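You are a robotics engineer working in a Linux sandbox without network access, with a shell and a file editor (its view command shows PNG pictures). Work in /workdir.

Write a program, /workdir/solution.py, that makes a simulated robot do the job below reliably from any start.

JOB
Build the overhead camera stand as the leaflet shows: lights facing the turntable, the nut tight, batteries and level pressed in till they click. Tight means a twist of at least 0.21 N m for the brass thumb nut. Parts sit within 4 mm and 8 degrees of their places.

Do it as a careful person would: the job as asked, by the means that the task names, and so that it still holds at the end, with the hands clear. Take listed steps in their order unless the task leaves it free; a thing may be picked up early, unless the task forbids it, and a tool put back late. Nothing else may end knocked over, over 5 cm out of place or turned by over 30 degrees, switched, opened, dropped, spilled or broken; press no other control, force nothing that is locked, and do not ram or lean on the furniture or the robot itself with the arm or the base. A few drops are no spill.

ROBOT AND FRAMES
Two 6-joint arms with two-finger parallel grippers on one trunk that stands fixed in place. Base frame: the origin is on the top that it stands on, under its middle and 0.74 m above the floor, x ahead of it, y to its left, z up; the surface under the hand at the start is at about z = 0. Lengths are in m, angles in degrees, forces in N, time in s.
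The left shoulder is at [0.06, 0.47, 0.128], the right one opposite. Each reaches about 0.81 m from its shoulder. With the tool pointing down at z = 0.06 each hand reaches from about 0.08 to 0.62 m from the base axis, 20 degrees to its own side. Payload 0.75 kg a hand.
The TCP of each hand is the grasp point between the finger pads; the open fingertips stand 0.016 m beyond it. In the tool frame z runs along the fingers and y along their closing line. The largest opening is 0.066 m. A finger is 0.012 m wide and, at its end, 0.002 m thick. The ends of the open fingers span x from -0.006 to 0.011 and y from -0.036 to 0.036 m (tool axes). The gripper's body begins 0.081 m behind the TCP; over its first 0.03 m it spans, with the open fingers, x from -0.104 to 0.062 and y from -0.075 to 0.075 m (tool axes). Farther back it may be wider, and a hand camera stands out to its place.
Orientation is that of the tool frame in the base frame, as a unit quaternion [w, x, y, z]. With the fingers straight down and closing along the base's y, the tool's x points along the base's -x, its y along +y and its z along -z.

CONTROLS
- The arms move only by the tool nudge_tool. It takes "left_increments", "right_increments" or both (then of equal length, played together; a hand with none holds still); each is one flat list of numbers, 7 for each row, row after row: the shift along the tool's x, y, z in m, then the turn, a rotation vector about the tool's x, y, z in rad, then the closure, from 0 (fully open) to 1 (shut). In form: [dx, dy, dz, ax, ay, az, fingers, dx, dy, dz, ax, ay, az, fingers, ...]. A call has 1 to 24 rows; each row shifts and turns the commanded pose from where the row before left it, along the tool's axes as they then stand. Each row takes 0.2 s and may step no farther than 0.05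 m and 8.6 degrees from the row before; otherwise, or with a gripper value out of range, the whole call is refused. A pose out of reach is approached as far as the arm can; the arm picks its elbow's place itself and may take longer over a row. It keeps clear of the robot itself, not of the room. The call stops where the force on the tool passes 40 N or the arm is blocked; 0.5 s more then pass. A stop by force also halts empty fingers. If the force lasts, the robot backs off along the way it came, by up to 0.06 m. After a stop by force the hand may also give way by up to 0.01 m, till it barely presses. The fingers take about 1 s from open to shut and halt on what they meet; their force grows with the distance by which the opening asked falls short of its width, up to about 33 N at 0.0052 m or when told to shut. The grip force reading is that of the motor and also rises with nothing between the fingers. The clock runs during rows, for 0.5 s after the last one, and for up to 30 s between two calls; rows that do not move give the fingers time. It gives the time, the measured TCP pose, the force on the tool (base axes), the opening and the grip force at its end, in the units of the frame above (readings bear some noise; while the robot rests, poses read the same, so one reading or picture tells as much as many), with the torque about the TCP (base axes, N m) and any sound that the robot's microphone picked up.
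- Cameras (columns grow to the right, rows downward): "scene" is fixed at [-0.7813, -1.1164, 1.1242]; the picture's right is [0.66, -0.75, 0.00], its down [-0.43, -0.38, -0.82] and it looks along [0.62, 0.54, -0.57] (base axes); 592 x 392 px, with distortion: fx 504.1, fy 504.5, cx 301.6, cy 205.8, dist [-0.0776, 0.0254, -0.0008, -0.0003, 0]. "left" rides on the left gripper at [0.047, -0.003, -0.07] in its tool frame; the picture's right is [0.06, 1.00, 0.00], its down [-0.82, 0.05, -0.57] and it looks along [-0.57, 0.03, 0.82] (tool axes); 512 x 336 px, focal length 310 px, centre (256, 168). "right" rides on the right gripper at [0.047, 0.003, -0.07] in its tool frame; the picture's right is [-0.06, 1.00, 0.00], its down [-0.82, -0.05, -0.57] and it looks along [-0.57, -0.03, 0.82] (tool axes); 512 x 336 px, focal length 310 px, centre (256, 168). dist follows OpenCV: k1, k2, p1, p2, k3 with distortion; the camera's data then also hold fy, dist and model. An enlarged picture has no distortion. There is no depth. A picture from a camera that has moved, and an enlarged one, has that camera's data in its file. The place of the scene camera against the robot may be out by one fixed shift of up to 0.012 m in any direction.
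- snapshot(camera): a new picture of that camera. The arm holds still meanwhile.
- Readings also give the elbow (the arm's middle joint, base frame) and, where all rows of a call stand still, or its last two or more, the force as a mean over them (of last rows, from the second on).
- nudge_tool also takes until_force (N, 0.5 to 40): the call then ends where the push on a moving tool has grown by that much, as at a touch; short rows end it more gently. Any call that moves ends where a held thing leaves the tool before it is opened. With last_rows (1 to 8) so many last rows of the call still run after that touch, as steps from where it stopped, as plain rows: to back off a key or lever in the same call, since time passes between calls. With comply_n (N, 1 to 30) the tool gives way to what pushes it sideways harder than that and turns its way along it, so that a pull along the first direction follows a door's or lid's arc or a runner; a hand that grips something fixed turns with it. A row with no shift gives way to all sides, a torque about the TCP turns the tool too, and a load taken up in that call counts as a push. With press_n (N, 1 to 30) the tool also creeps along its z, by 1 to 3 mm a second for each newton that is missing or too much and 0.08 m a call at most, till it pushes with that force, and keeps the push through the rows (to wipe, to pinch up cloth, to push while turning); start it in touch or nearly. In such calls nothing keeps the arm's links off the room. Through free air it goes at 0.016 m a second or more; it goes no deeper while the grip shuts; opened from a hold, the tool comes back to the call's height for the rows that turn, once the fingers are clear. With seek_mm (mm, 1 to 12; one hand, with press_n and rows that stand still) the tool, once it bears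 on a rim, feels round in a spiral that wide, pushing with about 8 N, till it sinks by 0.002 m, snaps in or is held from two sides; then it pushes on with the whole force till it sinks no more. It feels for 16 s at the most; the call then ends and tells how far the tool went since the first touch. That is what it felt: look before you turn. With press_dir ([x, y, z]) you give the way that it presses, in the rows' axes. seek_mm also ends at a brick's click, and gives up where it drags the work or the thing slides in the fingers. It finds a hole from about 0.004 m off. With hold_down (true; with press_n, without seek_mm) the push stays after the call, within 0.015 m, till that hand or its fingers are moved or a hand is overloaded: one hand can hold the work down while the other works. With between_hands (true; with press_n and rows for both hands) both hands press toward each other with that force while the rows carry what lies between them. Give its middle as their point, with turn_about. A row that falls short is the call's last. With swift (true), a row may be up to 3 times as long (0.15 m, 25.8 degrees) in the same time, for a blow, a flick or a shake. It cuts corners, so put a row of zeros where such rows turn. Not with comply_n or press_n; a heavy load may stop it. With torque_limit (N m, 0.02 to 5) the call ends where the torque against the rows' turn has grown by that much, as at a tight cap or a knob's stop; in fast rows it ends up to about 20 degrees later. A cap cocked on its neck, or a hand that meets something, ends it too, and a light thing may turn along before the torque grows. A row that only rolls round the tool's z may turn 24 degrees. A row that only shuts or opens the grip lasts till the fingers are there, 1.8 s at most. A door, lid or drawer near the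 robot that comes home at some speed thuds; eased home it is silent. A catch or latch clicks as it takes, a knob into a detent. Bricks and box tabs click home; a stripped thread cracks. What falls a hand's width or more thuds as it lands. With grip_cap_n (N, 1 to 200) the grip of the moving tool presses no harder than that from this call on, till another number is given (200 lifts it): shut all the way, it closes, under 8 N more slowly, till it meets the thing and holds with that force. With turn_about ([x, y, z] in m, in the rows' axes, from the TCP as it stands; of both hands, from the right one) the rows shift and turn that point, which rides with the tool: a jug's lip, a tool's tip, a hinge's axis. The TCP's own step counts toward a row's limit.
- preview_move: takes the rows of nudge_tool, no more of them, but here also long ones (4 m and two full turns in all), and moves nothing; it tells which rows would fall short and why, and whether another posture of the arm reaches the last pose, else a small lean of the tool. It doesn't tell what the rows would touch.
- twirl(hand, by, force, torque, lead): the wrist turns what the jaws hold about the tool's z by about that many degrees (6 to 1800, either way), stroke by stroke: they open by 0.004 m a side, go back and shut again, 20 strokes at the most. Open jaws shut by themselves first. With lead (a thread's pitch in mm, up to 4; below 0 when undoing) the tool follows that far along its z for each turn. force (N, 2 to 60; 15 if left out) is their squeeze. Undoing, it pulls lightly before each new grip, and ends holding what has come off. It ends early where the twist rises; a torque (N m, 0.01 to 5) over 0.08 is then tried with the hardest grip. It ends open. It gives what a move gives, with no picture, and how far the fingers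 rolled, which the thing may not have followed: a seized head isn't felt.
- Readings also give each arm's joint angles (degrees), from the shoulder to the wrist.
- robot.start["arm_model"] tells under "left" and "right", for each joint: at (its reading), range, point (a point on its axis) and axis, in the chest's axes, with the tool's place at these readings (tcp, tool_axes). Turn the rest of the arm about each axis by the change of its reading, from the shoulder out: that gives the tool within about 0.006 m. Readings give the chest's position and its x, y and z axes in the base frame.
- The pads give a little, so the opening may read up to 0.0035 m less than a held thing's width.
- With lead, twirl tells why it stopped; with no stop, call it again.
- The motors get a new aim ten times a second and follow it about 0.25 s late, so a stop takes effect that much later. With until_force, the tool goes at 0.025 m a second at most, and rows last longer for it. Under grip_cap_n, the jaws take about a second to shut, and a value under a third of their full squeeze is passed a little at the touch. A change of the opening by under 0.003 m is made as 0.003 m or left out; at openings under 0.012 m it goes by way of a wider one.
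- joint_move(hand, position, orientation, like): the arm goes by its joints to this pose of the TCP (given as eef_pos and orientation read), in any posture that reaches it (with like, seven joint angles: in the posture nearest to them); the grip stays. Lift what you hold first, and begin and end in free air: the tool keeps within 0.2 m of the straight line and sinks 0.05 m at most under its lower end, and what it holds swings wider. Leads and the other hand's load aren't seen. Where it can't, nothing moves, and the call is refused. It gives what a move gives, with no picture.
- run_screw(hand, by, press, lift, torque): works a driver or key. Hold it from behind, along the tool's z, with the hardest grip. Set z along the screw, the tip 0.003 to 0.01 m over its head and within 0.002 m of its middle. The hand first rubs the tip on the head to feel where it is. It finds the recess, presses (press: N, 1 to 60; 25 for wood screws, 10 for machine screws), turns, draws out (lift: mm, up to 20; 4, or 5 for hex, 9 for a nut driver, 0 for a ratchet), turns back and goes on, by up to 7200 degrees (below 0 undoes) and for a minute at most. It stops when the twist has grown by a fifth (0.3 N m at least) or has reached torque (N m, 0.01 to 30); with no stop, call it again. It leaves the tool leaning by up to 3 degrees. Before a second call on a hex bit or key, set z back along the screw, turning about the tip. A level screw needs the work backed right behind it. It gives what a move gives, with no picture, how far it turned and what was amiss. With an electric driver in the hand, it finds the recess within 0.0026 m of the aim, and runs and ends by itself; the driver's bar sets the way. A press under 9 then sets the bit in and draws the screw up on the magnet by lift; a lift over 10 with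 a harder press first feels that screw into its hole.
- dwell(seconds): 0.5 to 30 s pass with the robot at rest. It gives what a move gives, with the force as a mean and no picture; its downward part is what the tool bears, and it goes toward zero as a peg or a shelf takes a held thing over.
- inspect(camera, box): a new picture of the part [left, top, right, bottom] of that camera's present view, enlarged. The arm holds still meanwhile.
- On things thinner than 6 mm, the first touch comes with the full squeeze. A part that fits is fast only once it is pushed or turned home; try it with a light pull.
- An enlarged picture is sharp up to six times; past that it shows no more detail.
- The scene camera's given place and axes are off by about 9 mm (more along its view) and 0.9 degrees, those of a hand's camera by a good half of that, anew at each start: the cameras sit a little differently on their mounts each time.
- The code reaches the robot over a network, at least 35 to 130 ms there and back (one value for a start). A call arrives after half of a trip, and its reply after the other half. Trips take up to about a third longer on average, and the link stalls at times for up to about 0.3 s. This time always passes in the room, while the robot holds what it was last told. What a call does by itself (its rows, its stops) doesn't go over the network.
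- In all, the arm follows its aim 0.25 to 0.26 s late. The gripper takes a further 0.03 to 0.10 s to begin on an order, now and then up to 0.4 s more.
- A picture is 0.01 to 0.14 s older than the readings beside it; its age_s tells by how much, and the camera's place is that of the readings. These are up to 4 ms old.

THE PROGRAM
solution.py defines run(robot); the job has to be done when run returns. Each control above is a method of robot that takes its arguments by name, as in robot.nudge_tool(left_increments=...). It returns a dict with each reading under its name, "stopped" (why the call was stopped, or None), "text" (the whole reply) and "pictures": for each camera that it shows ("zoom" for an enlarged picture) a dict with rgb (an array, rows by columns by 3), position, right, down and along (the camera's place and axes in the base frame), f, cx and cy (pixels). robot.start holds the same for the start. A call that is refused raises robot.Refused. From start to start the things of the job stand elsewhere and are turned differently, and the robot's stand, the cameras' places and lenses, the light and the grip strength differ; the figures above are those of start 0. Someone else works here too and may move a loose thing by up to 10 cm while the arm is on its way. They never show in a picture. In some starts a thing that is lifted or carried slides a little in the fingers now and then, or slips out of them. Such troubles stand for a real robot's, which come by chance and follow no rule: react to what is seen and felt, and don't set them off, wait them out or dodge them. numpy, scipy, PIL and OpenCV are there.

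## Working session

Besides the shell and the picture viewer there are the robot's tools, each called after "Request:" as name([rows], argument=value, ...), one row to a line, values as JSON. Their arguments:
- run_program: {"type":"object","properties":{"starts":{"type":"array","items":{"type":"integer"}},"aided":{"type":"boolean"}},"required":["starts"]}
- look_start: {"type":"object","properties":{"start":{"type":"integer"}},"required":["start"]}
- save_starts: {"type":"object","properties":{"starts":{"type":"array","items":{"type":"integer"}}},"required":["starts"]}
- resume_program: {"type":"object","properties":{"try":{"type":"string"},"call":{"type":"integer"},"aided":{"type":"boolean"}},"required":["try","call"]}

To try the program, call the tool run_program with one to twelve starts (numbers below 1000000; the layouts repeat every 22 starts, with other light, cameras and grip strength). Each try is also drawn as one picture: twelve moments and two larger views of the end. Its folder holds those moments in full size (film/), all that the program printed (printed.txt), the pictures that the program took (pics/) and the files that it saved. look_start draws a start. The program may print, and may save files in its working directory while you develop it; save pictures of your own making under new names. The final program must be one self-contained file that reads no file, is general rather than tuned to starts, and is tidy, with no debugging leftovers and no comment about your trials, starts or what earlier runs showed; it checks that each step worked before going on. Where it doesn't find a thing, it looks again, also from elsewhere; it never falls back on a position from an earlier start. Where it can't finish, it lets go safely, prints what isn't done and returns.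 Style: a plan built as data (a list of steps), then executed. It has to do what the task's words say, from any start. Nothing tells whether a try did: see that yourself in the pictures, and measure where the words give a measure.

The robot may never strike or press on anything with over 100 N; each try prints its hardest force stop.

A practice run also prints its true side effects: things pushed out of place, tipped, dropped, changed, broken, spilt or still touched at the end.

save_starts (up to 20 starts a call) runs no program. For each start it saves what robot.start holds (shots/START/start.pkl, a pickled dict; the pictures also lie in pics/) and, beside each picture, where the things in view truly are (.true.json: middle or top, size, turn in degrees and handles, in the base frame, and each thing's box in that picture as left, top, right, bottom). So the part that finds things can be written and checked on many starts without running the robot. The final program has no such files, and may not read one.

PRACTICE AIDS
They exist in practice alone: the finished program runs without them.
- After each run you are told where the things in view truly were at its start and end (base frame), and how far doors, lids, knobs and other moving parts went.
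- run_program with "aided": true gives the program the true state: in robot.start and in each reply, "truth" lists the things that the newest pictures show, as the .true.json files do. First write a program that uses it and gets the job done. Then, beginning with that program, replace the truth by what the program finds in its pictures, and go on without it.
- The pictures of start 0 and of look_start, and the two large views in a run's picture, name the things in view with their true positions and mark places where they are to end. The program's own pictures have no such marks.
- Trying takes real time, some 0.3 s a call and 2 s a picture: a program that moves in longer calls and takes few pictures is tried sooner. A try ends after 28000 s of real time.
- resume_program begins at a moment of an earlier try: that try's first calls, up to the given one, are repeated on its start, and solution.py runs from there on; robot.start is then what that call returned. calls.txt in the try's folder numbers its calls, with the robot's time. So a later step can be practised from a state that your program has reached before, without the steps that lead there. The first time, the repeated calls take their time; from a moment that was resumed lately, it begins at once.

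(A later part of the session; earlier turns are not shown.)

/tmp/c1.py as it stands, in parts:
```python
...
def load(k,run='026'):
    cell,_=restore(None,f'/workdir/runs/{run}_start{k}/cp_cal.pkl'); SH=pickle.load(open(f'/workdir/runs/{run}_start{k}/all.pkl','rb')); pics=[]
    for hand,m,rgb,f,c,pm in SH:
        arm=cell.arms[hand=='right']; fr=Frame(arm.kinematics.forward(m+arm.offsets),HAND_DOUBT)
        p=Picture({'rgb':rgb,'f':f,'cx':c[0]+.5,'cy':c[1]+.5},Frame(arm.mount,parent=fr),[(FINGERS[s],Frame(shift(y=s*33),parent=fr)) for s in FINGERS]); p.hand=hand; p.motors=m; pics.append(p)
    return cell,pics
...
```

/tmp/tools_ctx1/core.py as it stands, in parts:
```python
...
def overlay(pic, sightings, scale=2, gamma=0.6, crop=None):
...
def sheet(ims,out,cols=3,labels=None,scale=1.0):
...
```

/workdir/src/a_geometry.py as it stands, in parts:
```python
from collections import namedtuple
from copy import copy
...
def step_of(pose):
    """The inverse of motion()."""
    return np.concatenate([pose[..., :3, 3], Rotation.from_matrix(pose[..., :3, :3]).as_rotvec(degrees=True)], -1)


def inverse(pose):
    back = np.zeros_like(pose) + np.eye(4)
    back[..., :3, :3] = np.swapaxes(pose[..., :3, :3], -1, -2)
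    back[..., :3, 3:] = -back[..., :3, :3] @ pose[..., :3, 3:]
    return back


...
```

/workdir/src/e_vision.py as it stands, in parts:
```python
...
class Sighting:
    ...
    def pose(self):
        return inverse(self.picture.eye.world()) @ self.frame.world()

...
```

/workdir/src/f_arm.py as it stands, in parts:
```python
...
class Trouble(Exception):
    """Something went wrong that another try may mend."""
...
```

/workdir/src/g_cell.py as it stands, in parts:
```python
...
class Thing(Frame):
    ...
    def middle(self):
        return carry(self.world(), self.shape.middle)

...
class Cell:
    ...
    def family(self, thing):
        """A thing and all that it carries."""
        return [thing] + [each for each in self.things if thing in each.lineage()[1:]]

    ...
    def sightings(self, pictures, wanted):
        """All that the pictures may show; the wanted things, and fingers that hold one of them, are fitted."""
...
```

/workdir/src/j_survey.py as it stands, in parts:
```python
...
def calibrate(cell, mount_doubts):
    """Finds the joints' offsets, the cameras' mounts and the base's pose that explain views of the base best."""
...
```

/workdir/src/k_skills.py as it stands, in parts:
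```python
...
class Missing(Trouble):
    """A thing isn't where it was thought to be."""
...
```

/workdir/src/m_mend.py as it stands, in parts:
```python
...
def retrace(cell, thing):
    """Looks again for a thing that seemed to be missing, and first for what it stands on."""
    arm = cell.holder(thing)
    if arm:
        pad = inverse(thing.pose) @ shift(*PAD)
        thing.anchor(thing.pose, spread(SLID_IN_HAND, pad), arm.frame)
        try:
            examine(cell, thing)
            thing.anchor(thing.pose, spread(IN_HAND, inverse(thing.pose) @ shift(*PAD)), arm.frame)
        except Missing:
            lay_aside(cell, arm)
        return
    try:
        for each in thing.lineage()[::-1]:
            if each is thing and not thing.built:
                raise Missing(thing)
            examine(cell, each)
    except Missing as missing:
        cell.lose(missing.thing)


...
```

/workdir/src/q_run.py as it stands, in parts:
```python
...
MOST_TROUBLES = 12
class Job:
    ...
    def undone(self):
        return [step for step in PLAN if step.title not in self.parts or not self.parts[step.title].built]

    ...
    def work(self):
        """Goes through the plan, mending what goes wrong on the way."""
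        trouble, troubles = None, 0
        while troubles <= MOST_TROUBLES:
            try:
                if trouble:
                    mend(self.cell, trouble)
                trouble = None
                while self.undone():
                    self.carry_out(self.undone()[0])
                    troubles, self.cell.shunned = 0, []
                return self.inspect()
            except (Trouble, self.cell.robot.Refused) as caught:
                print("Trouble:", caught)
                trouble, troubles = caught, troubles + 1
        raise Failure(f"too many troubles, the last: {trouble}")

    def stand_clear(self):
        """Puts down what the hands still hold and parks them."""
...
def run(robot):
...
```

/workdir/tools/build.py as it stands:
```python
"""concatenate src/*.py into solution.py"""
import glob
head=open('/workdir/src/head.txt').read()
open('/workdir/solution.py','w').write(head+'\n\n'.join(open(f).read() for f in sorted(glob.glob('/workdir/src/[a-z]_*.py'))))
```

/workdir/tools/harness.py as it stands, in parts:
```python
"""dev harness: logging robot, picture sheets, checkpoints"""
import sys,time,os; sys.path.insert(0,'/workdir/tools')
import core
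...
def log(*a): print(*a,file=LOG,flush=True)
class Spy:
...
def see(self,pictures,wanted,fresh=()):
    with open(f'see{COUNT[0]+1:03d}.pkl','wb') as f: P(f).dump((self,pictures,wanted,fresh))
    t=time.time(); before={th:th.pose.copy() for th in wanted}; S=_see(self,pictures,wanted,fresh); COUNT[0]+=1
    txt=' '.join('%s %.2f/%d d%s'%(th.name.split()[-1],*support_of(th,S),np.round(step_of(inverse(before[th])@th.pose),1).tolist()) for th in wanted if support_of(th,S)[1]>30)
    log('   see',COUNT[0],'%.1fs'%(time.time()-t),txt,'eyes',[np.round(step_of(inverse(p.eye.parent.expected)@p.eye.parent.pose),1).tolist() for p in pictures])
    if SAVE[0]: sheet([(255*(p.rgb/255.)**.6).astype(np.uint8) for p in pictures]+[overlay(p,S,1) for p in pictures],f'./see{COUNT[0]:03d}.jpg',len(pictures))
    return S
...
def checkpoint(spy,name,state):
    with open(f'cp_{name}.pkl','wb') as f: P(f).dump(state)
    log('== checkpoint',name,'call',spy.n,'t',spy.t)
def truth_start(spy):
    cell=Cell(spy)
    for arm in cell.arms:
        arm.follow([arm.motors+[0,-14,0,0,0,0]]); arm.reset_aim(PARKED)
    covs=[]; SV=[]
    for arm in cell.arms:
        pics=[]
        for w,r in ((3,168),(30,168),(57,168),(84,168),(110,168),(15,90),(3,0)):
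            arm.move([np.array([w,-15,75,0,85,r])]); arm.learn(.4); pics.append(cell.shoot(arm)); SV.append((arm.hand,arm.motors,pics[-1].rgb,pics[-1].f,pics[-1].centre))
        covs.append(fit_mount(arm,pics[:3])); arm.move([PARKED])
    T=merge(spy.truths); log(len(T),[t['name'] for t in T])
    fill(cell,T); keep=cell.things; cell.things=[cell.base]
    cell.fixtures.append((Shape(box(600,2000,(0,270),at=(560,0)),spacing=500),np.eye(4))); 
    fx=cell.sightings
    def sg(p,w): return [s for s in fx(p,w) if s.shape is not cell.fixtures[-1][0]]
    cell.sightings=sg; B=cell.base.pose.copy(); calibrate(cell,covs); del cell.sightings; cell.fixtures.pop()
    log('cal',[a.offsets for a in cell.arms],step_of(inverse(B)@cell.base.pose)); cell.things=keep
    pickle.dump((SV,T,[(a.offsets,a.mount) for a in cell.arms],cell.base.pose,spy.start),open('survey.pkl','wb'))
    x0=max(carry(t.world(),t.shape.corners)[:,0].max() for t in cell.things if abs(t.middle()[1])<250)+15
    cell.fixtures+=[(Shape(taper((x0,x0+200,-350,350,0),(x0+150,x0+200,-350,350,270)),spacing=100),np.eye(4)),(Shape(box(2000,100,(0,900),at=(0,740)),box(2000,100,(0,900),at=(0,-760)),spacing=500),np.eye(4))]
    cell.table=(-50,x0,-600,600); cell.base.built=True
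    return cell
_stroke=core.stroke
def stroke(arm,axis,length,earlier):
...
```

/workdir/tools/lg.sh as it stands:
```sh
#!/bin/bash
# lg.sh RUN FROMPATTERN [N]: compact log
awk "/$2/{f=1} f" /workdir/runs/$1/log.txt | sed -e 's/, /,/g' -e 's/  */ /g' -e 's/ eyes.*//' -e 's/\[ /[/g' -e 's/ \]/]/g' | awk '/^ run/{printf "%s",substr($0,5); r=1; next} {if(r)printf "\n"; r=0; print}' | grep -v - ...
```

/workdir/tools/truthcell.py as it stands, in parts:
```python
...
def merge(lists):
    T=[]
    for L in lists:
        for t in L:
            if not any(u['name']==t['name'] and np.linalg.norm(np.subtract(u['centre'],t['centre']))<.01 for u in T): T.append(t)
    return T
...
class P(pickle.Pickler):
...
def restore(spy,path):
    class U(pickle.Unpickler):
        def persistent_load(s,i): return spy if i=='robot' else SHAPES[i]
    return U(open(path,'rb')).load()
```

```bash
cd /workdir && df -h /workdir | tail -1 && du -sh runs && python3 - <<'E'
def sub(path, pairs):
    s=open(path).read()
    for a,b in pairs:
        assert s.count(a)==1,(path,a,s.count(a))
        s=s.replace(a,b)
    open(path,'w').write(s)
sub('src/m_mend.py',[('''            if each is thing and not thing.built:
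                raise Missing(thing)
''','')])
sub('src/q_run.py',[('''        trouble, troubles = None, 0
        while troubles <= MOST_TROUBLES:''','''        trouble, troubles = None, Counter()
        while max(troubles.values(), default=0) <= MOST_TROUBLES:'''),
('''                    troubles, self.cell.shunned = 0, []
''','''                    self.cell.shunned = []
'''),
('''                trouble, troubles = caught, troubles + 1
''','''                trouble = caught
                troubles[len(self.undone())] += 1
''')])
sub('src/a_geometry.py',[('import namedtuple','import Counter, namedtuple')])
s=open('tools/harness.py').read()
a=s.index('def truth_start'); b=s.index('_stroke=core.stroke')
s=s[:a]+s[b:]
s=s.replace("    with open(f'see{COUNT[0]+1:03d}.pkl','wb') as f: P(f).dump((self,pictures,wanted,fresh))\n","    with gzip.open(f'see{COUNT[0]+1:03d}.pkl.gz','wb',1) as f: P(f).dump((self,pictures,wanted,fresh))\n")
s=s.replace("import sys,time,os;","import sys,time,os,gzip,traceback,resource;")
s+='''
def true_of(cell,th):
    """distance to the nearest true thing of that name in the newest truth"""
    for T in cell.robot.truths[::-1][:3]:
        c=[t for t in T if t['name']==th.name]
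        if c:
            t=min(c,key=lambda t:np.linalg.norm(np.array(t['centre'])*1000-th.middle()))
            return 'true %s tilt %s yaw %s'%((np.array(t['centre'])*1000-th.middle()).round(1),t.get('tilt'),t.get('yaw'))
    return 'no truth'
_co=core.Job.carry_out
def carry_out(self,step):
    checkpoint(self.cell.robot,step.title.replace(' ','_')+'_%d'%self.cell.robot.n,self)
    log('##',step.title,'real %.0f cpu %.0f mem %d'%(time.time()-T0,time.process_time(),resource.getrusage(0).ru_maxrss/1000)); _co(self,step)
    th=self.parts[step.title]; log('  BUILT',step.title,step_of(inverse(th.expected)@th.pose).round(1),true_of(self.cell,th))
core.Job.carry_out=carry_out
_mend=core.mend
def mend(cell,trouble):
    log('  TROUBLE',trouble,'<',' '.join(f.name for f in traceback.extract_tb(trouble.__traceback__) if 'harness' not in f.filename))
    checkpoint(cell.robot,'mend_%d'%cell.robot.n,(JOB[0],trouble.thing if isinstance(trouble,Missing) else None)); _mend(cell,trouble)
core.mend=mend
_find=core.find
def find(cell,th,centre,*a):
    log('  find',th.name,np.round(centre),'call',cell.robot.n); _find(cell,th,centre,*a)
    log('  FOUND',th.middle().round(),'up',th.pose[2,:3],true_of(cell,th))
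core.find=find
_locate=core.locate; LOC=[0]
def locate(cell,th,ev,spot,rests,tumbled=False):
    if tumbled:
        LOC[0]+=1
        with gzip.open(f'loc{LOC[0]:03d}.pkl.gz','wb',1) as f: P(f).dump((cell,th,[e.picture for e in ev],spot,rests,cell.robot.truths[-3:]))
    r=_locate(cell,th,ev,spot,rests,tumbled)
    if tumbled:
        pics=[e.picture for e in ev]; S=cell.sightings(pics,cell.family(th)); log('   locate',LOC[0],th.name,spot.round(),r)
        sheet([(255*(p.rgb/255.)**.6).astype(np.uint8) for p in pics]+[overlay(p,S,1) for p in pics],f'./loc{LOC[0]:03d}.jpg',len(pics))
    return r
core.locate=locate
_ts=core.take_stock
def take_stock(cell,pictures):
    with gzip.open('stock.pkl.gz','wb',1) as f: P(f).dump((cell,pictures))
    log('cal',[a.offsets for a in cell.arms],'table',np.array(cell.table)); _ts(cell,pictures)
    T=merge(cell.robot.truths); cell.robot.truths.append(T); log('stock',' '.join('%s %s'%(t.name.split()[-1],true_of(cell,t).split(' tilt')[0][5:]) for t in cell.things))
core.take_stock=take_stock
T0=time.time(); JOB=[None]
_ji=core.Job.__init__
def init(self,robot): _ji(self,robot); JOB[0]=self
core.Job.__init__=init
def dev_run(robot):
    try: core.run(Spy(robot))
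    except Exception: log(traceback.format_exc()); print(traceback.format_exc()[-600:])
    log('END real %.0f cpu %.0f'%(time.time()-T0,time.process_time()))
def dev_resume(robot,path,calls):
    spy=Spy(robot,calls); job=restore(spy,path); missing=None; mending=isinstance(job,tuple)
    if mending: job,missing=job
    JOB[0]=job
    try:
        if mending: _mend(job.cell,Missing(missing) if missing else Trouble('resumed'))
        job.work()
    except Exception: log(traceback.format_exc()); print(traceback.format_exc()[-600:])
    job.stand_clear(); print([s.title for s in job.undone()]); log('END')
'''
open('tools/harness.py','w').write(s)
s=open('tools/truthcell.py').read()
s=s.replace("return U(open(path,'rb')).load()","import gzip\n    return U((gzip.open if path.endswith('.gz') else open)(path,'rb')).load()")
open('tools/truthcell.py','w').write(s)
E
cat > tools/dev_full.py <<'E'
import os; os.environ['OMP_NUM_THREADS']=os.environ['OPENBLAS_NUM_THREADS']='1'
import sys; sys.path.insert(0,'/workdir/tools')
from harness import dev_run as run
E
cp tools/dev_full.py solution.py
cd /tmp && python3 -c "
import sys; sys.path.insert(0,'/workdir'); import solution; print('ok')"; grep -n "Kind)" /workdir/tools/truthcell.py | head; python3 -c "
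import json; print(json.load(open('/workdir/shots/0/pics/000_scene.true.json'))['things'][0])"
```

```text
/dev/vda        252G  3.3G   78G   4% /
1.6G	runs
ok
4:KINDS={k.name:k for k in list(globals().values()) if isinstance(k,Kind)}
{'name': 'stand base', 'centre': [0.309, -0.063, 0.031], 'size': [0.3, 0.205, 0.061], 'yaw': -88.0, 'tilt': 0, 'foot_top_z': [0.0, 0.061], 'box': [245, 187, 335, 243]}
```

Request:
run_program(starts=[0,1,3,5], aided=true)

```text
start 0: the program ran to its end; ended at 1750 s after 989 calls; force stops 1, the hardest at 40 N; side effects: none; picture: runs/027_start0/film.png
truly, at the start (base frame, m): stand base middle [0.309, -0.063, 0.031], turned -88.0 degrees; turntable middle [0.075, -0.29, 0.014], turned 117.0 degrees; camera column middle [0.255, 0.37, 0.1], turned -93.0 degrees; camera arm middle [0.369, 0.149, 0.009], turned 93.0 degrees; small camera middle [0.487, -0.317, 0.025], turned 124.0 degrees; light post middle [0.2, 0.373, 0.046], turned -93.0 degrees; panel light middle [0.41, 0.428, 0.025], turned -120.0 degrees; daylight diffuser middle [0.278, -0.425, 0.038], turned -66.0 degrees; light post middle [0.309, 0.367, 0.046], turned -93.0 degrees; panel light middle [0.316, 0.243, 0.025], turned -170.0 degrees; daylight diffuser middle [0.318, -0.407, 0.038], turned -66.0 degrees; white bounce card middle [0.358, -0.388, 0.049], turned -66.0 degrees; black bounce card middle [0.398, -0.37, 0.049], turned -66.0 degrees; brass thumb nut middle [0.461, 0.026, 0.008], turned 109.0 degrees; light battery middle [0.041, 0.144, 0.007], turned 117.0 degrees; post block middle [0.255, 0.37, 0.015], turned -3.0 degrees
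truly, at the end (base frame, m): stand base middle [0.309, -0.064, 0.031], turned -88.0 degrees; turntable middle [0.282, -0.065, 0.025], turned -139.0 degrees; camera column middle [0.254, 0.371, 0.1], turned -93.0 degrees; camera arm middle [0.369, 0.149, 0.009], turned 93.0 degrees; small camera middle [0.487, -0.317, 0.025], turned 124.0 degrees; light post middle [0.277, 0.061, 0.051], turned -178.0 degrees; panel light middle [0.278, 0.071, 0.1], turned 2.0 degrees; daylight diffuser middle [0.28, 0.051, 0.115], turned -178.0 degrees; white bounce card middle [0.362, 0.013, 0.053], turned -53.0 degrees; black bounce card middle [0.366, -0.133, 0.054], turned 57.0 degrees; brass thumb nut middle [0.461, 0.026, 0.008], turned 109.0 degrees; bubble level middle [0.391, -0.266, 0.008], turned -7.0 degrees; light battery middle [0.278, 0.089, 0.113], turned -177.0 degrees; light battery middle [0.041, 0.144, 0.007], turned 117.0 degrees; card block middle [0.341, -0.396, 0.014], turned -67.0 degrees; post block middle [0.254, 0.371, 0.015], turned -3.0 degrees
Trouble: the left battery isn't down in its seat
Trouble: the left battery isn't down in its seat
Trouble: the left battery isn't down in its seat
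Trouble: the left battery isn't down in its seat
Trouble: the left battery isn't down in its seat
Trouble: the left battery isn't down in its seat
Trouble: the left battery isn't down in its seat
Trouble: the left battery isn't down in its seat
Trouble: the left battery isn't down in its seat
Trouble: the left battery isn't down in its seat
Trouble: the left battery isn't down in its seat
Trouble: the left battery isn't down in its seat
Trouble: the left battery isn't down in its seat
Giving up: too many troubles, the last: the left battery isn't down in its seat
Not done: left battery, right battery, column, arm, nut, camera, level

start 1: the program ran to its end; ended at 1877 s after 1124 calls; force stops 0; side effects: none; picture: runs/027_start1/film.png
truly, at the start (base frame, m): stand base middle [0.249, -0.118, 0.031], turned -158.0 degrees; turntable middle [0.4, -0.369, 0.014], turned 47.0 degrees; camera column middle [0.352, 0.288, 0.1], turned -88.0 degrees; camera arm middle [0.131, 0.128, 0.009], turned 157.0 degrees; small camera middle [0.474, -0.198, 0.025], turned -92.0 degrees; light post middle [0.297, 0.287, 0.046], turned -88.0 degrees; panel light middle [0.183, 0.306, 0.025], turned -79.0 degrees; daylight diffuser middle [0.29, -0.54, 0.038], turned -87.0 degrees; light post middle [0.407, 0.29, 0.046], turned -88.0 degrees; panel light middle [0.385, 0.157, 0.025], turned -109.0 degrees; daylight diffuser middle [0.334, -0.538, 0.038], turned -87.0 degrees; white bounce card middle [0.378, -0.536, 0.049], turned -87.0 degrees; black bounce card middle [0.422, -0.533, 0.049], turned -87.0 degrees; brass thumb nut middle [0.464, -0.106, 0.008], turned 79.0 degrees; bubble level middle [0.295, -0.38, 0.008], turned -109.0 degrees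; light battery middle [0.254, 0.189, 0.007], turned 164.0 degrees
truly, at the end (base frame, m): stand base middle [0.249, -0.118, 0.031], turned -158.0 degrees; turntable middle [0.238, -0.092, 0.025], turned 78.0 degrees; camera column middle [0.352, 0.288, 0.1], turned -89.0 degrees; camera arm middle [0.131, 0.128, 0.009], turned 157.0 degrees; light post middle [0.122, -0.139, 0.051], turned 112.0 degrees; panel light middle [0.365, -0.044, 0.1], turned -68.0 degrees; daylight diffuser middle [0.137, -0.134, 0.113], turned 111.0 degrees; light post middle [0.356, -0.046, 0.051], turned 22.0 degrees; panel light middle [0.117, -0.141, 0.1], turned 111.0 degrees; daylight diffuser middle [0.347, -0.052, 0.115], turned -68.0 degrees; white bounce card middle [0.332, -0.137, 0.053], turned 57.0 degrees; black bounce card middle [0.201, -0.189, 0.053], turned -13.0 degrees; bubble level middle [0.295, -0.38, 0.008], turned -109.0 degrees; light battery middle [0.254, 0.189, 0.007], turned 164.0 degrees; light battery middle [0.382, -0.038, 0.113], turned 112.0 degrees; card block middle [0.356, -0.536, 0.014], turned -89.0 degrees
Trouble: the left battery isn't down in its seat
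Trouble: the left battery isn't down in its seat
Trouble: the left battery isn't down in its seat
Trouble: the left battery isn't down in its seat
Trouble: the left battery isn't down in its seat
Trouble: the left battery isn't down in its seat
Trouble: the left battery isn't down in its seat
Trouble: the left battery isn't down in its seat
Trouble: the left battery isn't down in its seat
Trouble: the left battery isn't down in its seat
Trouble: the left battery isn't down in its seat
Trouble: the left battery isn't down in its seat
Trouble: the left battery isn't down in its seat
Giving up: too many troubles, the last: the left battery isn't down in its seat
Not done: left battery, right battery, column, arm, nut, camera, level

start 3: the program ran to its end; ended at 2020 s after 1129 calls; force stops 1, the hardest at 40 N; side effects: none; picture: runs/027_start3/film.png
truly, at the start (base frame, m): stand base middle [0.258, -0.057, 0.031], turned 19.0 degrees; turntable middle [0.179, -0.339, 0.014], turned -14.0 degrees; camera column middle [0.278, 0.339, 0.1], turned -95.0 degrees; camera arm middle [0.338, 0.17, 0.009], turned -86.0 degrees; small camera middle [0.311, -0.509, 0.025], turned 61.0 degrees; light post middle [0.223, 0.344, 0.046], turned -95.0 degrees; panel light middle [0.354, 0.427, 0.025], turned -85.0 degrees; daylight diffuser middle [0.308, -0.404, 0.038], turned -92.0 degrees; light post middle [0.332, 0.334, 0.046], turned -95.0 degrees; panel light middle [0.573, 0.234, 0.025], turned 0.0 degrees; daylight diffuser middle [0.352, -0.406, 0.038], turned -92.0 degrees; white bounce card middle [0.396, -0.407, 0.049], turned -92.0 degrees; black bounce card middle [0.439, -0.409, 0.049], turned -92.0 degrees; brass thumb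 nut middle [0.349, -0.288, 0.008], turned 166.0 degrees; bubble level middle [0.533, -0.307, 0.008], turned 126.0 degrees; light battery middle [0.473, 0.142, 0.007], turned -178.0 degrees
truly, at the end (base frame, m): stand base middle [0.258, -0.057, 0.031], turned 19.0 degrees; turntable middle [0.266, -0.082, 0.025], turned -77.0 degrees; camera column middle [0.278, 0.339, 0.1], turned -95.0 degrees; camera arm middle [0.338, 0.17, 0.009], turned -86.0 degrees; small camera middle [0.311, -0.509, 0.025], turned 61.0 degrees; light post middle [0.386, -0.042, 0.051], turned 109.0 degrees; panel light middle [0.395, -0.038, 0.1], turned -71.0 degrees; daylight diffuser middle [0.376, -0.045, 0.115], turned 109.0 degrees; panel light middle [0.139, -0.127, 0.1], turned 109.0 degrees; daylight diffuser middle [0.157, -0.12, 0.115], turned 109.0 degrees; white bounce card middle [0.175, -0.033, 0.053], turned 54.0 degrees; black bounce card middle [0.308, 0.012, 0.053], turned 164.0 degrees; brass thumb nut middle [0.349, -0.288, 0.008], turned 166.0 degrees; bubble level middle [0.533, -0.307, 0.008], turned 126.0 degrees; light battery middle [0.121, -0.133, 0.113], turned -71.0 degrees; light battery middle [0.412, -0.032, 0.113], turned -71.0 degrees
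Trouble: the right arm was stopped (out of reach)
Trouble: the right battery isn't down in its seat
Trouble: the right battery isn't down in its seat
Trouble: the right battery isn't down in its seat
Trouble: the right battery isn't down in its seat
Trouble: the right battery isn't down in its seat
Trouble: the right battery isn't down in its seat
Trouble: the right battery isn't down in its seat
Trouble: the right battery isn't down in its seat
Trouble: the right battery isn't down in its seat
Trouble: the right battery isn't down in its seat
Trouble: the right battery isn't down in its seat
Trouble: the right battery isn't down in its seat
Trouble: the right battery isn't down in its seat
Giving up: too many troubles, the last: the right battery isn't down in its seat
Not done: right battery, column, arm, nut, camera, level

start 5: the program ran to its end; ended at 1698 s after 995 calls; force stops 4, the hardest at 43 N; side effects: none; picture: runs/027_start5/film.png
truly, at the start (base frame, m): stand base middle [0.333, 0.038, 0.031], turned 87.0 degrees; turntable middle [0.216, -0.233, 0.014], turned -100.0 degrees; camera column middle [0.397, 0.475, 0.1], turned -79.0 degrees; camera arm middle [-0.01, 0.159, 0.009], turned 154.0 degrees; small camera middle [0.102, -0.213, 0.025], turned -70.0 degrees; light post middle [0.343, 0.465, 0.046], turned -79.0 degrees; panel light middle [0.156, -0.038, 0.025], turned -127.0 degrees; light post middle [0.451, 0.485, 0.046], turned -79.0 degrees; panel light middle [0.473, 0.373, 0.025], turned -130.0 degrees; daylight diffuser middle [0.298, -0.373, 0.038], turned -102.0 degrees; white bounce card middle [0.341, -0.382, 0.049], turned -102.0 degrees; black bounce card middle [0.384, -0.391, 0.049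], turned -102.0 degrees; brass thumb nut middle [0.376, -0.204, 0.008], turned 90.0 degrees; bubble level middle [0.503, -0.254, 0.008], turned -133.0 degrees; light battery middle [0.125, 0.074, 0.007], turned -41.0 degrees; light battery middle [0.164, 0.177, 0.007], turned 116.0 degrees
truly, at the end (base frame, m): stand base middle [0.333, 0.039, 0.031], turned 87.0 degrees; turntable middle [0.361, 0.036, 0.025], turned 77.0 degrees; camera column middle [0.397, 0.475, 0.1], turned -79.0 degrees; camera arm middle [-0.01, 0.159, 0.009], turned 154.0 degrees; small camera middle [0.102, -0.213, 0.025], turned -70.0 degrees; light post middle [0.354, -0.089, 0.051], turned 87.0 degrees; panel light middle [0.356, -0.098, 0.1], turned 177.0 degrees; daylight diffuser middle [0.367, 0.147, 0.113], turned 176.0 degrees; light post middle [0.368, 0.162, 0.051], turned -3.0 degrees; panel light middle [0.368, 0.168, 0.1], turned -4.0 degrees; daylight diffuser middle [0.358, -0.079, 0.115], turned -3.0 degrees; white bounce card middle [0.274, -0.033, 0.053], turned 122.0 degrees; black bounce card middle [0.284, 0.115, 0.054], turned 52.0 degrees; brass thumb nut middle [0.376, -0.204, 0.008], turned 90.0 degrees; bubble level middle [0.503, -0.254, 0.008], turned -133.0 degrees; light battery middle [0.355, -0.117, 0.113], turned -3.0 degrees
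Trouble: the right arm was stopped (stopped in row 12 (right hand): the force on the tool passed its limit at 43 N (the readings are from after the stop); the commanded pose is now the measured one)
Trouble: the panel light is not where it was
Trouble: the left battery isn't down in its seat
Trouble: the left battery isn't down in its seat
Trouble: the left battery isn't down in its seat
Trouble: the left battery isn't down in its seat
Trouble: the left battery isn't down in its seat
Trouble: the left battery isn't down in its seat
Trouble: the left battery isn't down in its seat
Trouble: the left battery isn't down in its seat
Trouble: the left battery isn't down in its seat
Trouble: the left battery isn't down in its seat
Trouble: the left battery isn't down in its seat
Trouble: the left battery isn't down in its seat
Trouble: the left battery isn't down in its seat
Giving up: too many troubles, the last: the left battery isn't down in its seat
Not done: left battery, right battery, column, arm, nut, camera, level
```

```bash
cd /workdir && for k in 0 1 3 5; do echo == $k; grep -E "^(##|  BUILT|  TROUBLE|cal|stock|END|  take|   pressed|   !)" runs/027_start$k/log.txt | sed -e 's/  */ /g' | cut -c1-170 | awk '/^##/{printf "\n%s |", $0; next} /BUILT/{printf "%s",substr($0,index($0,"["))} /take/{printf " (%s %s %s %s)",$4,$6,$7,$8} /pressed|TROUBLE|END|^cal|^ !/{printf "\n   %s",$0}' | head -19; echo; done
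```

```text
== 0

   cal [array([ 1.07, -0.23, -0.16, -1.33, 1.39, -5.1 ]), array([ 0.59, -0.12, -0.14, -2.03, 3.28, 0.42])] table [ -75. 725. -725. 675.]
## turntable real 147 cpu 30 mem 229 | (to tilt 0 pad)[ 0.3 0.6 0.4 -0.1 -0.3 -0. ] true [ 9.8 1.7 -2.5] tilt 0 yaw -139.0
## white card real 223 cpu 38 mem 230 | (card to seat tilt)[ 0.4 -0.5 -0.1 -5.9 0. -0.2] true [ 9.5 2.3 -2.2] tilt 6 yaw -53.0
## black card real 325 cpu 47 mem 230 | (card to seat tilt)[-0. 0.4 -0.4 -1.3 -0.2 0.2] true [10.6 3.1 -1.2] tilt 1 yaw 57.0
## left post real 425 cpu 59 mem 231 | (left seat tilt 30)[ 0.1 0.4 0.2 -0. 0.3 -0.9] true [ 9.1 1.8 -2. ] tilt 0 yaw -178.0
## right post real 525 cpu 71 mem 231 | (left seat tilt 45)[ 0.3 0.1 -0.4 0. -0.2 -1.5] true [11.1 2.6 -1.8] tilt 0 yaw 92.0
## left light real 828 cpu 109 mem 233 | (left seat tilt 15)[-0.1 -0.4 0.5 -0.1 -0.1 0.3] true [ 9. 2. -2.6] tilt 0 yaw 1.0
## right light real 980 cpu 127 mem 234 | (left table tilt 0) (right seat tilt 0)[-0.1 0.1 0.6 -0.1 -0.1 1.2] true [10.9 2. -2.7] tilt 0 yaw -179.0
## left diffuser real 1169 cpu 152 mem 235 | (right seat tilt 30)[-0. 0.8 0.9 0.1 0.6 -0. ] true [ 9.4 2.3 -1.7] tilt 1 yaw -179.0
## right diffuser real 1309 cpu 171 mem 235 | (right seat tilt 0)[-0.2 0.5 1. 1.5 0.4 -0.2] true [11.3 2.1 -2.9] tilt 2 yaw -178.0
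## left battery real 1464 cpu 189 mem 236 | (left seat tilt 30)
    ! 631 nudge_tool None left joints allow a turn about the tool's z of: [230.0, -110.0]|heard: snap
    pressed True
    pressed False
    TROUBLE the left battery isn't down in its seat < work carry_out
## left battery real 1754 cpu 219 mem 238 |
    pressed False
    TROUBLE the left battery isn't down in its seat < work carry_out

== 1

   cal [array([-0.38, -0.23, -0.15, 1.55, -0.31, 0.25]), array([-1.19, -0.5 , -0.46, 3.56, 0.47, 0.5 ])] table [ -65. 735. -815. 575.]
## turntable real 135 cpu 27 mem 229 | (to tilt 0 pad)[-0.1 -0.1 0.4 0.3 -0.2 0. ] true [-1.9 0.7 -0.7] tilt 0 yaw 78.0
## white card real 267 cpu 41 mem 229 | (card to seat tilt)[-0.8 0.5 -0. 5.9 -0.1 -0.2] true [-1.7 0.5 -0.6] tilt 6 yaw 57.0
## black card real 380 cpu 52 mem 229 | (card to seat tilt)[ 1.1 0.4 -0. 3.9 0.1 -0.1] true [-1.1 1.1 0.3] tilt 4 yaw -13.0
## left post real 517 cpu 67 mem 229 | (left seat tilt 30)[-0.1 -0.4 -0.3 -0.3 -0.1 0.1] true [-0.8 -0.6 -0.1] tilt 0 yaw 21.0
## right post real 721 cpu 90 mem 229 | (left seat tilt 30)[ 0.3 -0. 0.1 -0. -0. -0.1] true [-1.4 -0.4 -0.5] tilt 0 yaw 112.0
## left light real 949 cpu 128 mem 229 | (left table tilt 15) (right seat tilt 15)[ 0.1 -0.1 0.6 -0.3 -0.2 -2.8] true [-1.7 1.1 -0.9] tilt 0 yaw -70.0
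## right light real 1165 cpu 157 mem 229 | (left table tilt 0) (right seat tilt 0)[ 0.1 -0.6 0.2 -0.3 -0.2 0.4] true [-0.9 1.3 -0.5] tilt 0 yaw 111.0
## left diffuser real 1373 cpu 182 mem 229 | (right seat tilt 15)[-0.5 -0.8 0.9 -1.9 -0.2 -0.1] true [-1.1 1.1 -1.2] tilt 2 yaw -70.0
## right diffuser real 1527 cpu 202 mem 229 | (right seat tilt 1)[0.6 0.8 0.8 1.8 0.1 0.4] true [-1.2 0.7 -0.6] tilt 2 yaw 111.0
## left battery real 1685 cpu 223 mem 229 | (left table tilt 30) (right seat tilt 15)
    ! 767 nudge_tool None right joints allow a turn about the tool's z of: [310.0, -30.0]|heard: snap
    pressed True
    pressed False
    TROUBLE the left battery isn't down in its seat < work carry_out
## left battery real 2056 cpu 258 mem 229 |
    pressed False
    TROUBLE the left battery isn't down in its seat < work carry_out

== 3

   cal [array([ 1.07, 0.63, -0.02, -3.81, -2.14, -4.43]), array([ 0.08, 0.53, -0.32, 0.73, -2.97, 0.5 ])] table [ -65. 735. -765. 635.]
## turntable real 147 cpu 27 mem 234 | (to tilt 0 pad)[-0.1 0.6 0.3 -0.2 0.1 0. ] true [-9.3 -2.7 2.5] tilt 0 yaw -77.0
## white card real 247 cpu 35 mem 234 | (card to seat tilt)[-0.6 0.3 -0.2 3.4 0.1 -0. ] true [-9.9 -2.3 3.5] tilt 3 yaw 54.0
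## black card real 409 cpu 50 mem 235 | (card to seat tilt)[-0.1 0.3 -0.1 3.5 0.2 -0.4] true [-8.7 -3.2 3.5] tilt 4 yaw 164.0
## left post real 579 cpu 75 mem 236 | (left seat tilt 30)
    ! 251 nudge_tool None right hand out of reach, approached as far as the arm can: row 10 (row 10: the arm would meet the robot's body; short by 0.011 m and 5.0 degrees)|r
    TROUBLE the right arm was stopped (out of reach) < work carry_out put_in enter line_up look observe travel_alone move
## left post real 680 cpu 90 mem 237 |[-0.4 -0.1 0.5 -0.2 0.7 -0.6] true [-9.6 -3.2 2.3] tilt 0 yaw 19.0
## right post real 804 cpu 109 mem 237 | (left seat tilt 30)[ 0.8 -0.3 -0.1 -0.3 -0.5 -0.6] true [-10. -3.3 2.9] tilt 0 yaw 111.0
## left light real 967 cpu 125 mem 238 | (left table tilt 15) (right seat tilt 15)[ 0.2 -0.5 0.5 -0.2 0.1 0.3] true [-10.2 -2.3 2.2] tilt 0 yaw 111.0
## right light real 1146 cpu 145 mem 239 | (left table tilt 0) (right seat tilt 15)[ 0.1 0.1 0.3 -0.7 0.1 -0.1] true [-9.9 -3.1 2.6] tilt 0 yaw -74.0
## left diffuser real 1329 cpu 164 mem 240 | (right seat tilt 1)[ 1.2 -0. 0.5 -1.1 -0.3 0.4] true [-9.7 -2.2 2.7] tilt 1 yaw 110.0
## right diffuser real 1455 cpu 179 mem 241 | (right seat tilt 17)[ 0.3 -0.7 0.6 -1. 0.3 0. ] true [-9.9 -3.1 2.7] tilt 0 yaw 107.0
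## left battery real 1584 cpu 194 mem 242 | (left table tilt 30) (right seat tilt 15)
    ! 673 nudge_tool None right joints allow a turn about the tool's z of: [280.0, -60.0]|heard: snap
    pressed True[-0.1 -0.6 1.4 3.3 0.1 -0.4] true [-10.2 -2.2 6.8] tilt 6 yaw -71.0
## right battery real 1812 cpu 218 mem 243 | (left table tilt 45) (right seat tilt 15) (right seat tilt 15)
    pressed False

== 5

   cal [array([-0.35, -0.01, 0.03, 2.13, -1.22, -5.82]), array([-1.03, -0.09, -0. , 0.72, 1.85, 0.07])] table [-125. 675. -675. 725.]
## turntable real 156 cpu 27 mem 229 | (to tilt 0 pad)[-0.6 -0.3 0.3 0.1 0.4 -0. ] true [-0.6 3.3 1.1] tilt 0 yaw 77.0
## white card real 268 cpu 36 mem 229 | (card to seat tilt)[-0.4 -0.3 0.1 -4.1 0.2 0.1] true [-0.4 2.8 0.9] tilt 4 yaw 122.0
## black card real 401 cpu 49 mem 229 | (card to seat tilt)[ 0.7 -0.1 -0.5 -1.5 0. 0.2] true [-2. 2.1 2.4] tilt 2 yaw 52.0
## left post real 551 cpu 64 mem 229 | (left seat tilt 30)[-0. 0. -0.6 0.3 0.1 -0.3] true [0.5 3.2 1.9] tilt 0 yaw 87.0
## right post real 749 cpu 83 mem 229 | (left seat tilt 15)[ 0.1 0. -0.1 0.1 -0.2 -0.8] true [-2.1 3.2 1.5] tilt 0 yaw -5.0
## left light real 853 cpu 93 mem 229 | (right seat tilt 0)
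    ! 367 nudge_tool stopped in row 12 (right hand): the force on the tool passed its limit at 43 N (the readings are from after the stop); the commanded pose is now the mea
    TROUBLE the right arm was stopped (stopped in row 12 (right hand): the force on the tool passed its limit at 43 N (the readings are from after the stop); the commanded p
## left light real 875 cpu 95 mem 229 | (right seat tilt 0) (light not where it)
    TROUBLE the panel light is not where it was < work carry_out put_in bring take confirm
## left light real 915 cpu 105 mem 229 | (right seat tilt 0)[ 0.2 -0.2 0.4 -0.4 -0.5 -0.8] true [0.3 4.4 1. ] tilt 0 yaw 176.0
## right light real 1021 cpu 117 mem 229 | (left seat tilt 0)[-0.1 -0.4 0.2 -0.5 0.5 -0.5] true [-2.6 2.5 1.2] tilt 0 yaw -4.0
## left diffuser real 1126 cpu 131 mem 229 | (right seat tilt 15)[-0.3 0.6 0.8 0.2 0.3 -0.2] true [0.9 3.8 1.1] tilt 0 yaw -3.0
## right diffuser real 1262 cpu 148 mem 229 | (right air tilt 30) (left seat tilt 45)[-0.7 -0. 1.3 0.1 -0.1 0.2] true [-3.1 3.6 0.3] tilt 0 yaw 176.0
## left battery real 1440 cpu 165 mem 229 | (left table tilt 30) (right seat tilt 0)
    ! 658 nudge_tool None right joints allow a turn about the tool's z of: [30.0, -310.0]|heard: snap|stops so far: 1, the hardest at 43 N
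    pressed True
```

```bash
cd /workdir && tools/lg.sh 027_start1 "## left battery" 75 230
```

```text
## left battery real 1685 cpu 223 mem 229
 take light battery left to table tilt 30 pad [0. 2. 44.] call 671
 see 64 0.3s battery 0.96/391 d[-1.4,-0.0,0.3,-0.1,0.1,0.0]
 [4.3 0.1 1.] [2.4 0.1 -0.6] [0.1 0.1 -0.9]
 see 65 0.6s battery 0.98/318 d[0.3,0.0,0.3,-0.0,-0.1,0.0]
 [-1.4 0.1 0.2]
 took gap 28.8
 see 66 1.0s battery 0.91/422 d[-0.3,-1.5,-0.5,-1.2,0.3,-0.0] base 0.95/107 d[-0.3,0.2,0.0,-0.0,-0.0,-0.0]
 [-2.8 3. -0.3] [-1.7 -0.8 -0.8] [1.8 -0.2 -0.6] [0.2 1. -1.2]
 [0.3 0.6 2.8]
 see 67 1.6s battery 0.98/471 d[1.7,-2.0,0.2,-0.1,-0.1,0.1] base 0.75/332 d[-0.3,-1.0,-0.1,0.0,-0.0,0.3]
 take light battery right to seat tilt 15 pad [-0. -1. 45.] call 702
 see 68 0.6s battery 0.97/376 d[-1.1,2.2,-0.1,-0.0,-0.0,0.6] base 0.67/502 d[0.3,1.0,0.1,-0.0,0.0,-0.5]
 [-0.8 -0.9 -3.] [-0.3 0.4 -0.8]
 see 69 0.9s battery 0.88/326 d[-0.3,0.4,0.0,-0.2,-0.0,0.3] base 0.70/426 d[-0.0,0.0,0.0,-0.0,0.0,0.0]
 [2. -0.4 0.1] [-0.2 -0.8 -1.3]
 took gap 28.8
 [-1.4 1.8 -3.9] [-0.1 -0.3 1.1]
 see 70 5.5s base 0.86/1267 d[0.1,0.3,-0.0,0.0,0.0,0.1] light 0.82/2358 d[-0.1,-0.0,-0.2,0.1,-0.6,-1.7] diffuser 0.78/812 d[0.2,0.3,0.0,0.3,0.5,0.3] battery 0.82/1119 d[-0.7,-1.1,1.9,-0.5,0.8,0.4]
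 look call 731 off [-2.1 0.5 42.4 -0.7 0.5 0.1] F [2.5,3.4,0.6] gap 28.8
 [1.1 0.1 0.5] [0.1 -0.3 -2.5] [-0.8 0.3 0.5] [1. -0.4 0.6] [-1.3 -0.2 -0.9]
 see 71 5.2s base 0.79/1686 d[-0.2,-0.1,0.0,-0.0,-0.0,0.0] light 0.82/2328 d[-0.1,-0.2,-0.1,0.2,0.7,0.2] diffuser 0.76/743 d[0.3,-0.2,-0.6,-0.2,-0.7,-0.2] battery 0.85/1045 d[0.1,0.1,0.1,0.2,-0.2,0.2]
 look call 745 off [0.1 1.8 36.6 0.3 -0.4 0.2] F [4.4,6.3,0.2] gap 28.8
 [-1.8 0.4 -0.6] [-0.2 0.1 0.4]
 [2. -0.4 -2.4]
 see 72 5.0s post 0.90/36 d[-0.2,0.0,-0.4,-0.3,-0.4,-0.9] base 0.81/1931 d[-0.3,-0.0,0.0,-0.0,0.0,-0.0] light 0.61/2095 d[-0.1,0.2,-0.4,0.8,0.3,0.3] diffuser 0.39/608 d[-0.1,0.7,-0.5,0.6,0.1,-0.3] battery 0.73/1091 d[-0.1,0.0,0.4,
 look call 755 off [-0.4 0.7 22.6 -0.5 0.1 0.3] F [-0.1,0.7,2.3] gap 28.8
 wiggle call 757 off [0.8 -2.3 21.8 -0.6 -0.4 0.2] F [-4.3,-6.3,0.7] gap 28.8
 wiggle call 759 off [1.1 -5. 20.3 -1. -0.4 0.3] F [-4.0,-6.1,4.9] gap 28.8
 lower call 759 off [1.1 -5. 20.3 -1. -0.4 0.3] F [-4.0,-6.1,4.9] gap 28.8
 push [0.6 0.1 -0.4] [-4.2 -5.3 5.4] gap 28.8
 push [0.8 0.3 -0.8] [-0.7 -1.4 10.2] gap 28.8
 push [1. 0.9 -1.] [1. 1.2 14.2] gap 28.8
 push [1.2 0.3 -1.3] [-1.4 -2.7 15.7] gap 28.8
 push [1.5 0.1 -1.4] [2. 2.2 20.9] gap 28.8
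 push [1.8 0.1 -1.7] [4.3 4.5 24.8] gap 28.8
 push [2.2 -0.8 -2.4] [2.3 0.9 24.5] gap 28.8
 ! 767 nudge_tool None right joints allow a turn about the tool's z of: [310.0,-30.0]|heard: snap
 push [-0.7 -2.6 -17.7] [6.9 5.6 24.4] gap 28.8
 push [-0.2 -1.9 -18.3] [7.5 7.5 26.7] gap 28.8
 push [1.9 -0.5 -17.9] [-0.8 1.4 9.3] gap 28.8
 pressed True
 see 73 4.8s post 0.93/43 d[-0.1,-0.2,0.0,0.1,-0.5,1.2] base 0.80/1933 d[0.2,-0.2,0.0,0.0,-0.0,-0.0] light 0.69/2473 d[-0.1,0.2,-0.0,2.9,-0.2,0.9] diffuser 0.41/808 d[0.5,0.1,-1.1,-1.9,0.2,-1.1] battery 0.89/894 d[0.2,-0.3,5.4,0.4
 look call 775 off [0.2 -0.3 6.7 0.4 -0.3 -0.1] F [1.6,1.7,-3.2] gap 40.8
 see 74 1.3s base 0.76/168 d[0.1,-0.2,-0.0,0.0,0.0,0.1] light 0.88/940 d[0.3,0.0,0.2,0.6,-0.1,0.1] diffuser 0.55/134 d[-0.5,0.2,1.2,0.7,1.3,2.3] battery 0.98/321 d[-0.0,0.1,0.3,-0.8,-0.2,-0.3]
 [2.8 0.4 -2.] [-2.5 -0.8 -0.] [0.7 0. 0.4]
 [2.7 2.1 4.7]
 push [1.6 2.8 -1.2] [-1.4 -3.5 8.1] gap 0.0
 push [2.7 2.4 -1.5] [-0.4 -1.9 12.1] gap 0.0
 push [2.8 2.4 -1.7] [4.7 3. 16.9] gap 0.0
 push [2.7 1.9 -1.8] [3.8 0.9 20.4] gap 0.0
 push [2.8 1.6 -1.7] [6.6 6. 24.5] gap 0.0
 push [2.2 -0.8 -3.4] [4.8 1.4 27.] gap 0.0
 push [2.3 -1.1 -3.6] [5.5 5.2 30.8] gap 0.0
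 push [2.8 -1.7 -3.7] [7.1 5.5 34.7] gap 0.0
 push [3.2 3. -2.4] [-2.9 -3.2 4.5] gap 0.0
 pressed False
 see 75 2.8s post 0.90/86 d[0.2,0.0,0.0,-0.1,0.1,-0.5] base 0.81/644 d[0.2,-0.0,0.0,0.0,0.0,0.0] light 0.80/2102 d[0.1,-0.1,0.0,0.2,-0.3,0.6] diffuser 0.34/667 d[-0.1,-0.3,0.1,-0.2,-1.0,-0.6] battery 0.86/632 d[0.4,0.2,0.1,0.9,0.1
 TROUBLE the left battery isn't down in its seat < work carry_out
== checkpoint mend_802 call 802 t 1398.3
== checkpoint left_battery_802 call 802 t 1398.3
## left battery real 2056 cpu 258 mem 229
 see 76 1.3s base 0.90/500 d[-0.3,0.1,-0.0,-0.0,-0.0,-0.0] light 0.87/911 d[-0.1,0.1,-0.2,-0.5,0.9,-0.6] diffuser 0.60/146 d[0.2,0.2,0.0,0.2,-0.2,-0.2] battery 0.94/331 d[-0.2,-0.0,-0.6,0.1,-0.0,0.1]
 [2.1 0.5 0.3] [-1.1 -0.5 -1.1] [0.1 -1.3 0.9] [-0.9 0.8 0.]
 [1. -0. 4.4]
 push [-0.6 -0.6 -0.5] [2.7 4.3 7.9] gap 0.0
 push [-1. -1.9 -0.6] [1.2 -0.8 8.8] gap 0.0
 push [-0.9 -1.8 -0.8] [3. 0.7 12.5] gap 0.0
 push [-0.6 -1.4 -1.1] [3.6 3.5 16.4] gap 0.0
 push [-0.2 -1.2 -1.2] [4.1 2.6 18.8] gap 0.0
 push [0. -1.2 -1.5] [4. 4.5 22.5] gap 0.0
 push [0.3 -1.6 -1.7] [4.9 0.2 24.] gap 0.0
 push [0.6 -2.1 -1.9] [3.4 -0.6 26.9] gap 0.0
 push [0.7 -2.2 -2.] [2. -3.7 29.3] gap 0.0
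 push [0.9 -2.2 -2.2] [2.2 -4.2 33.1] gap 0.0
```

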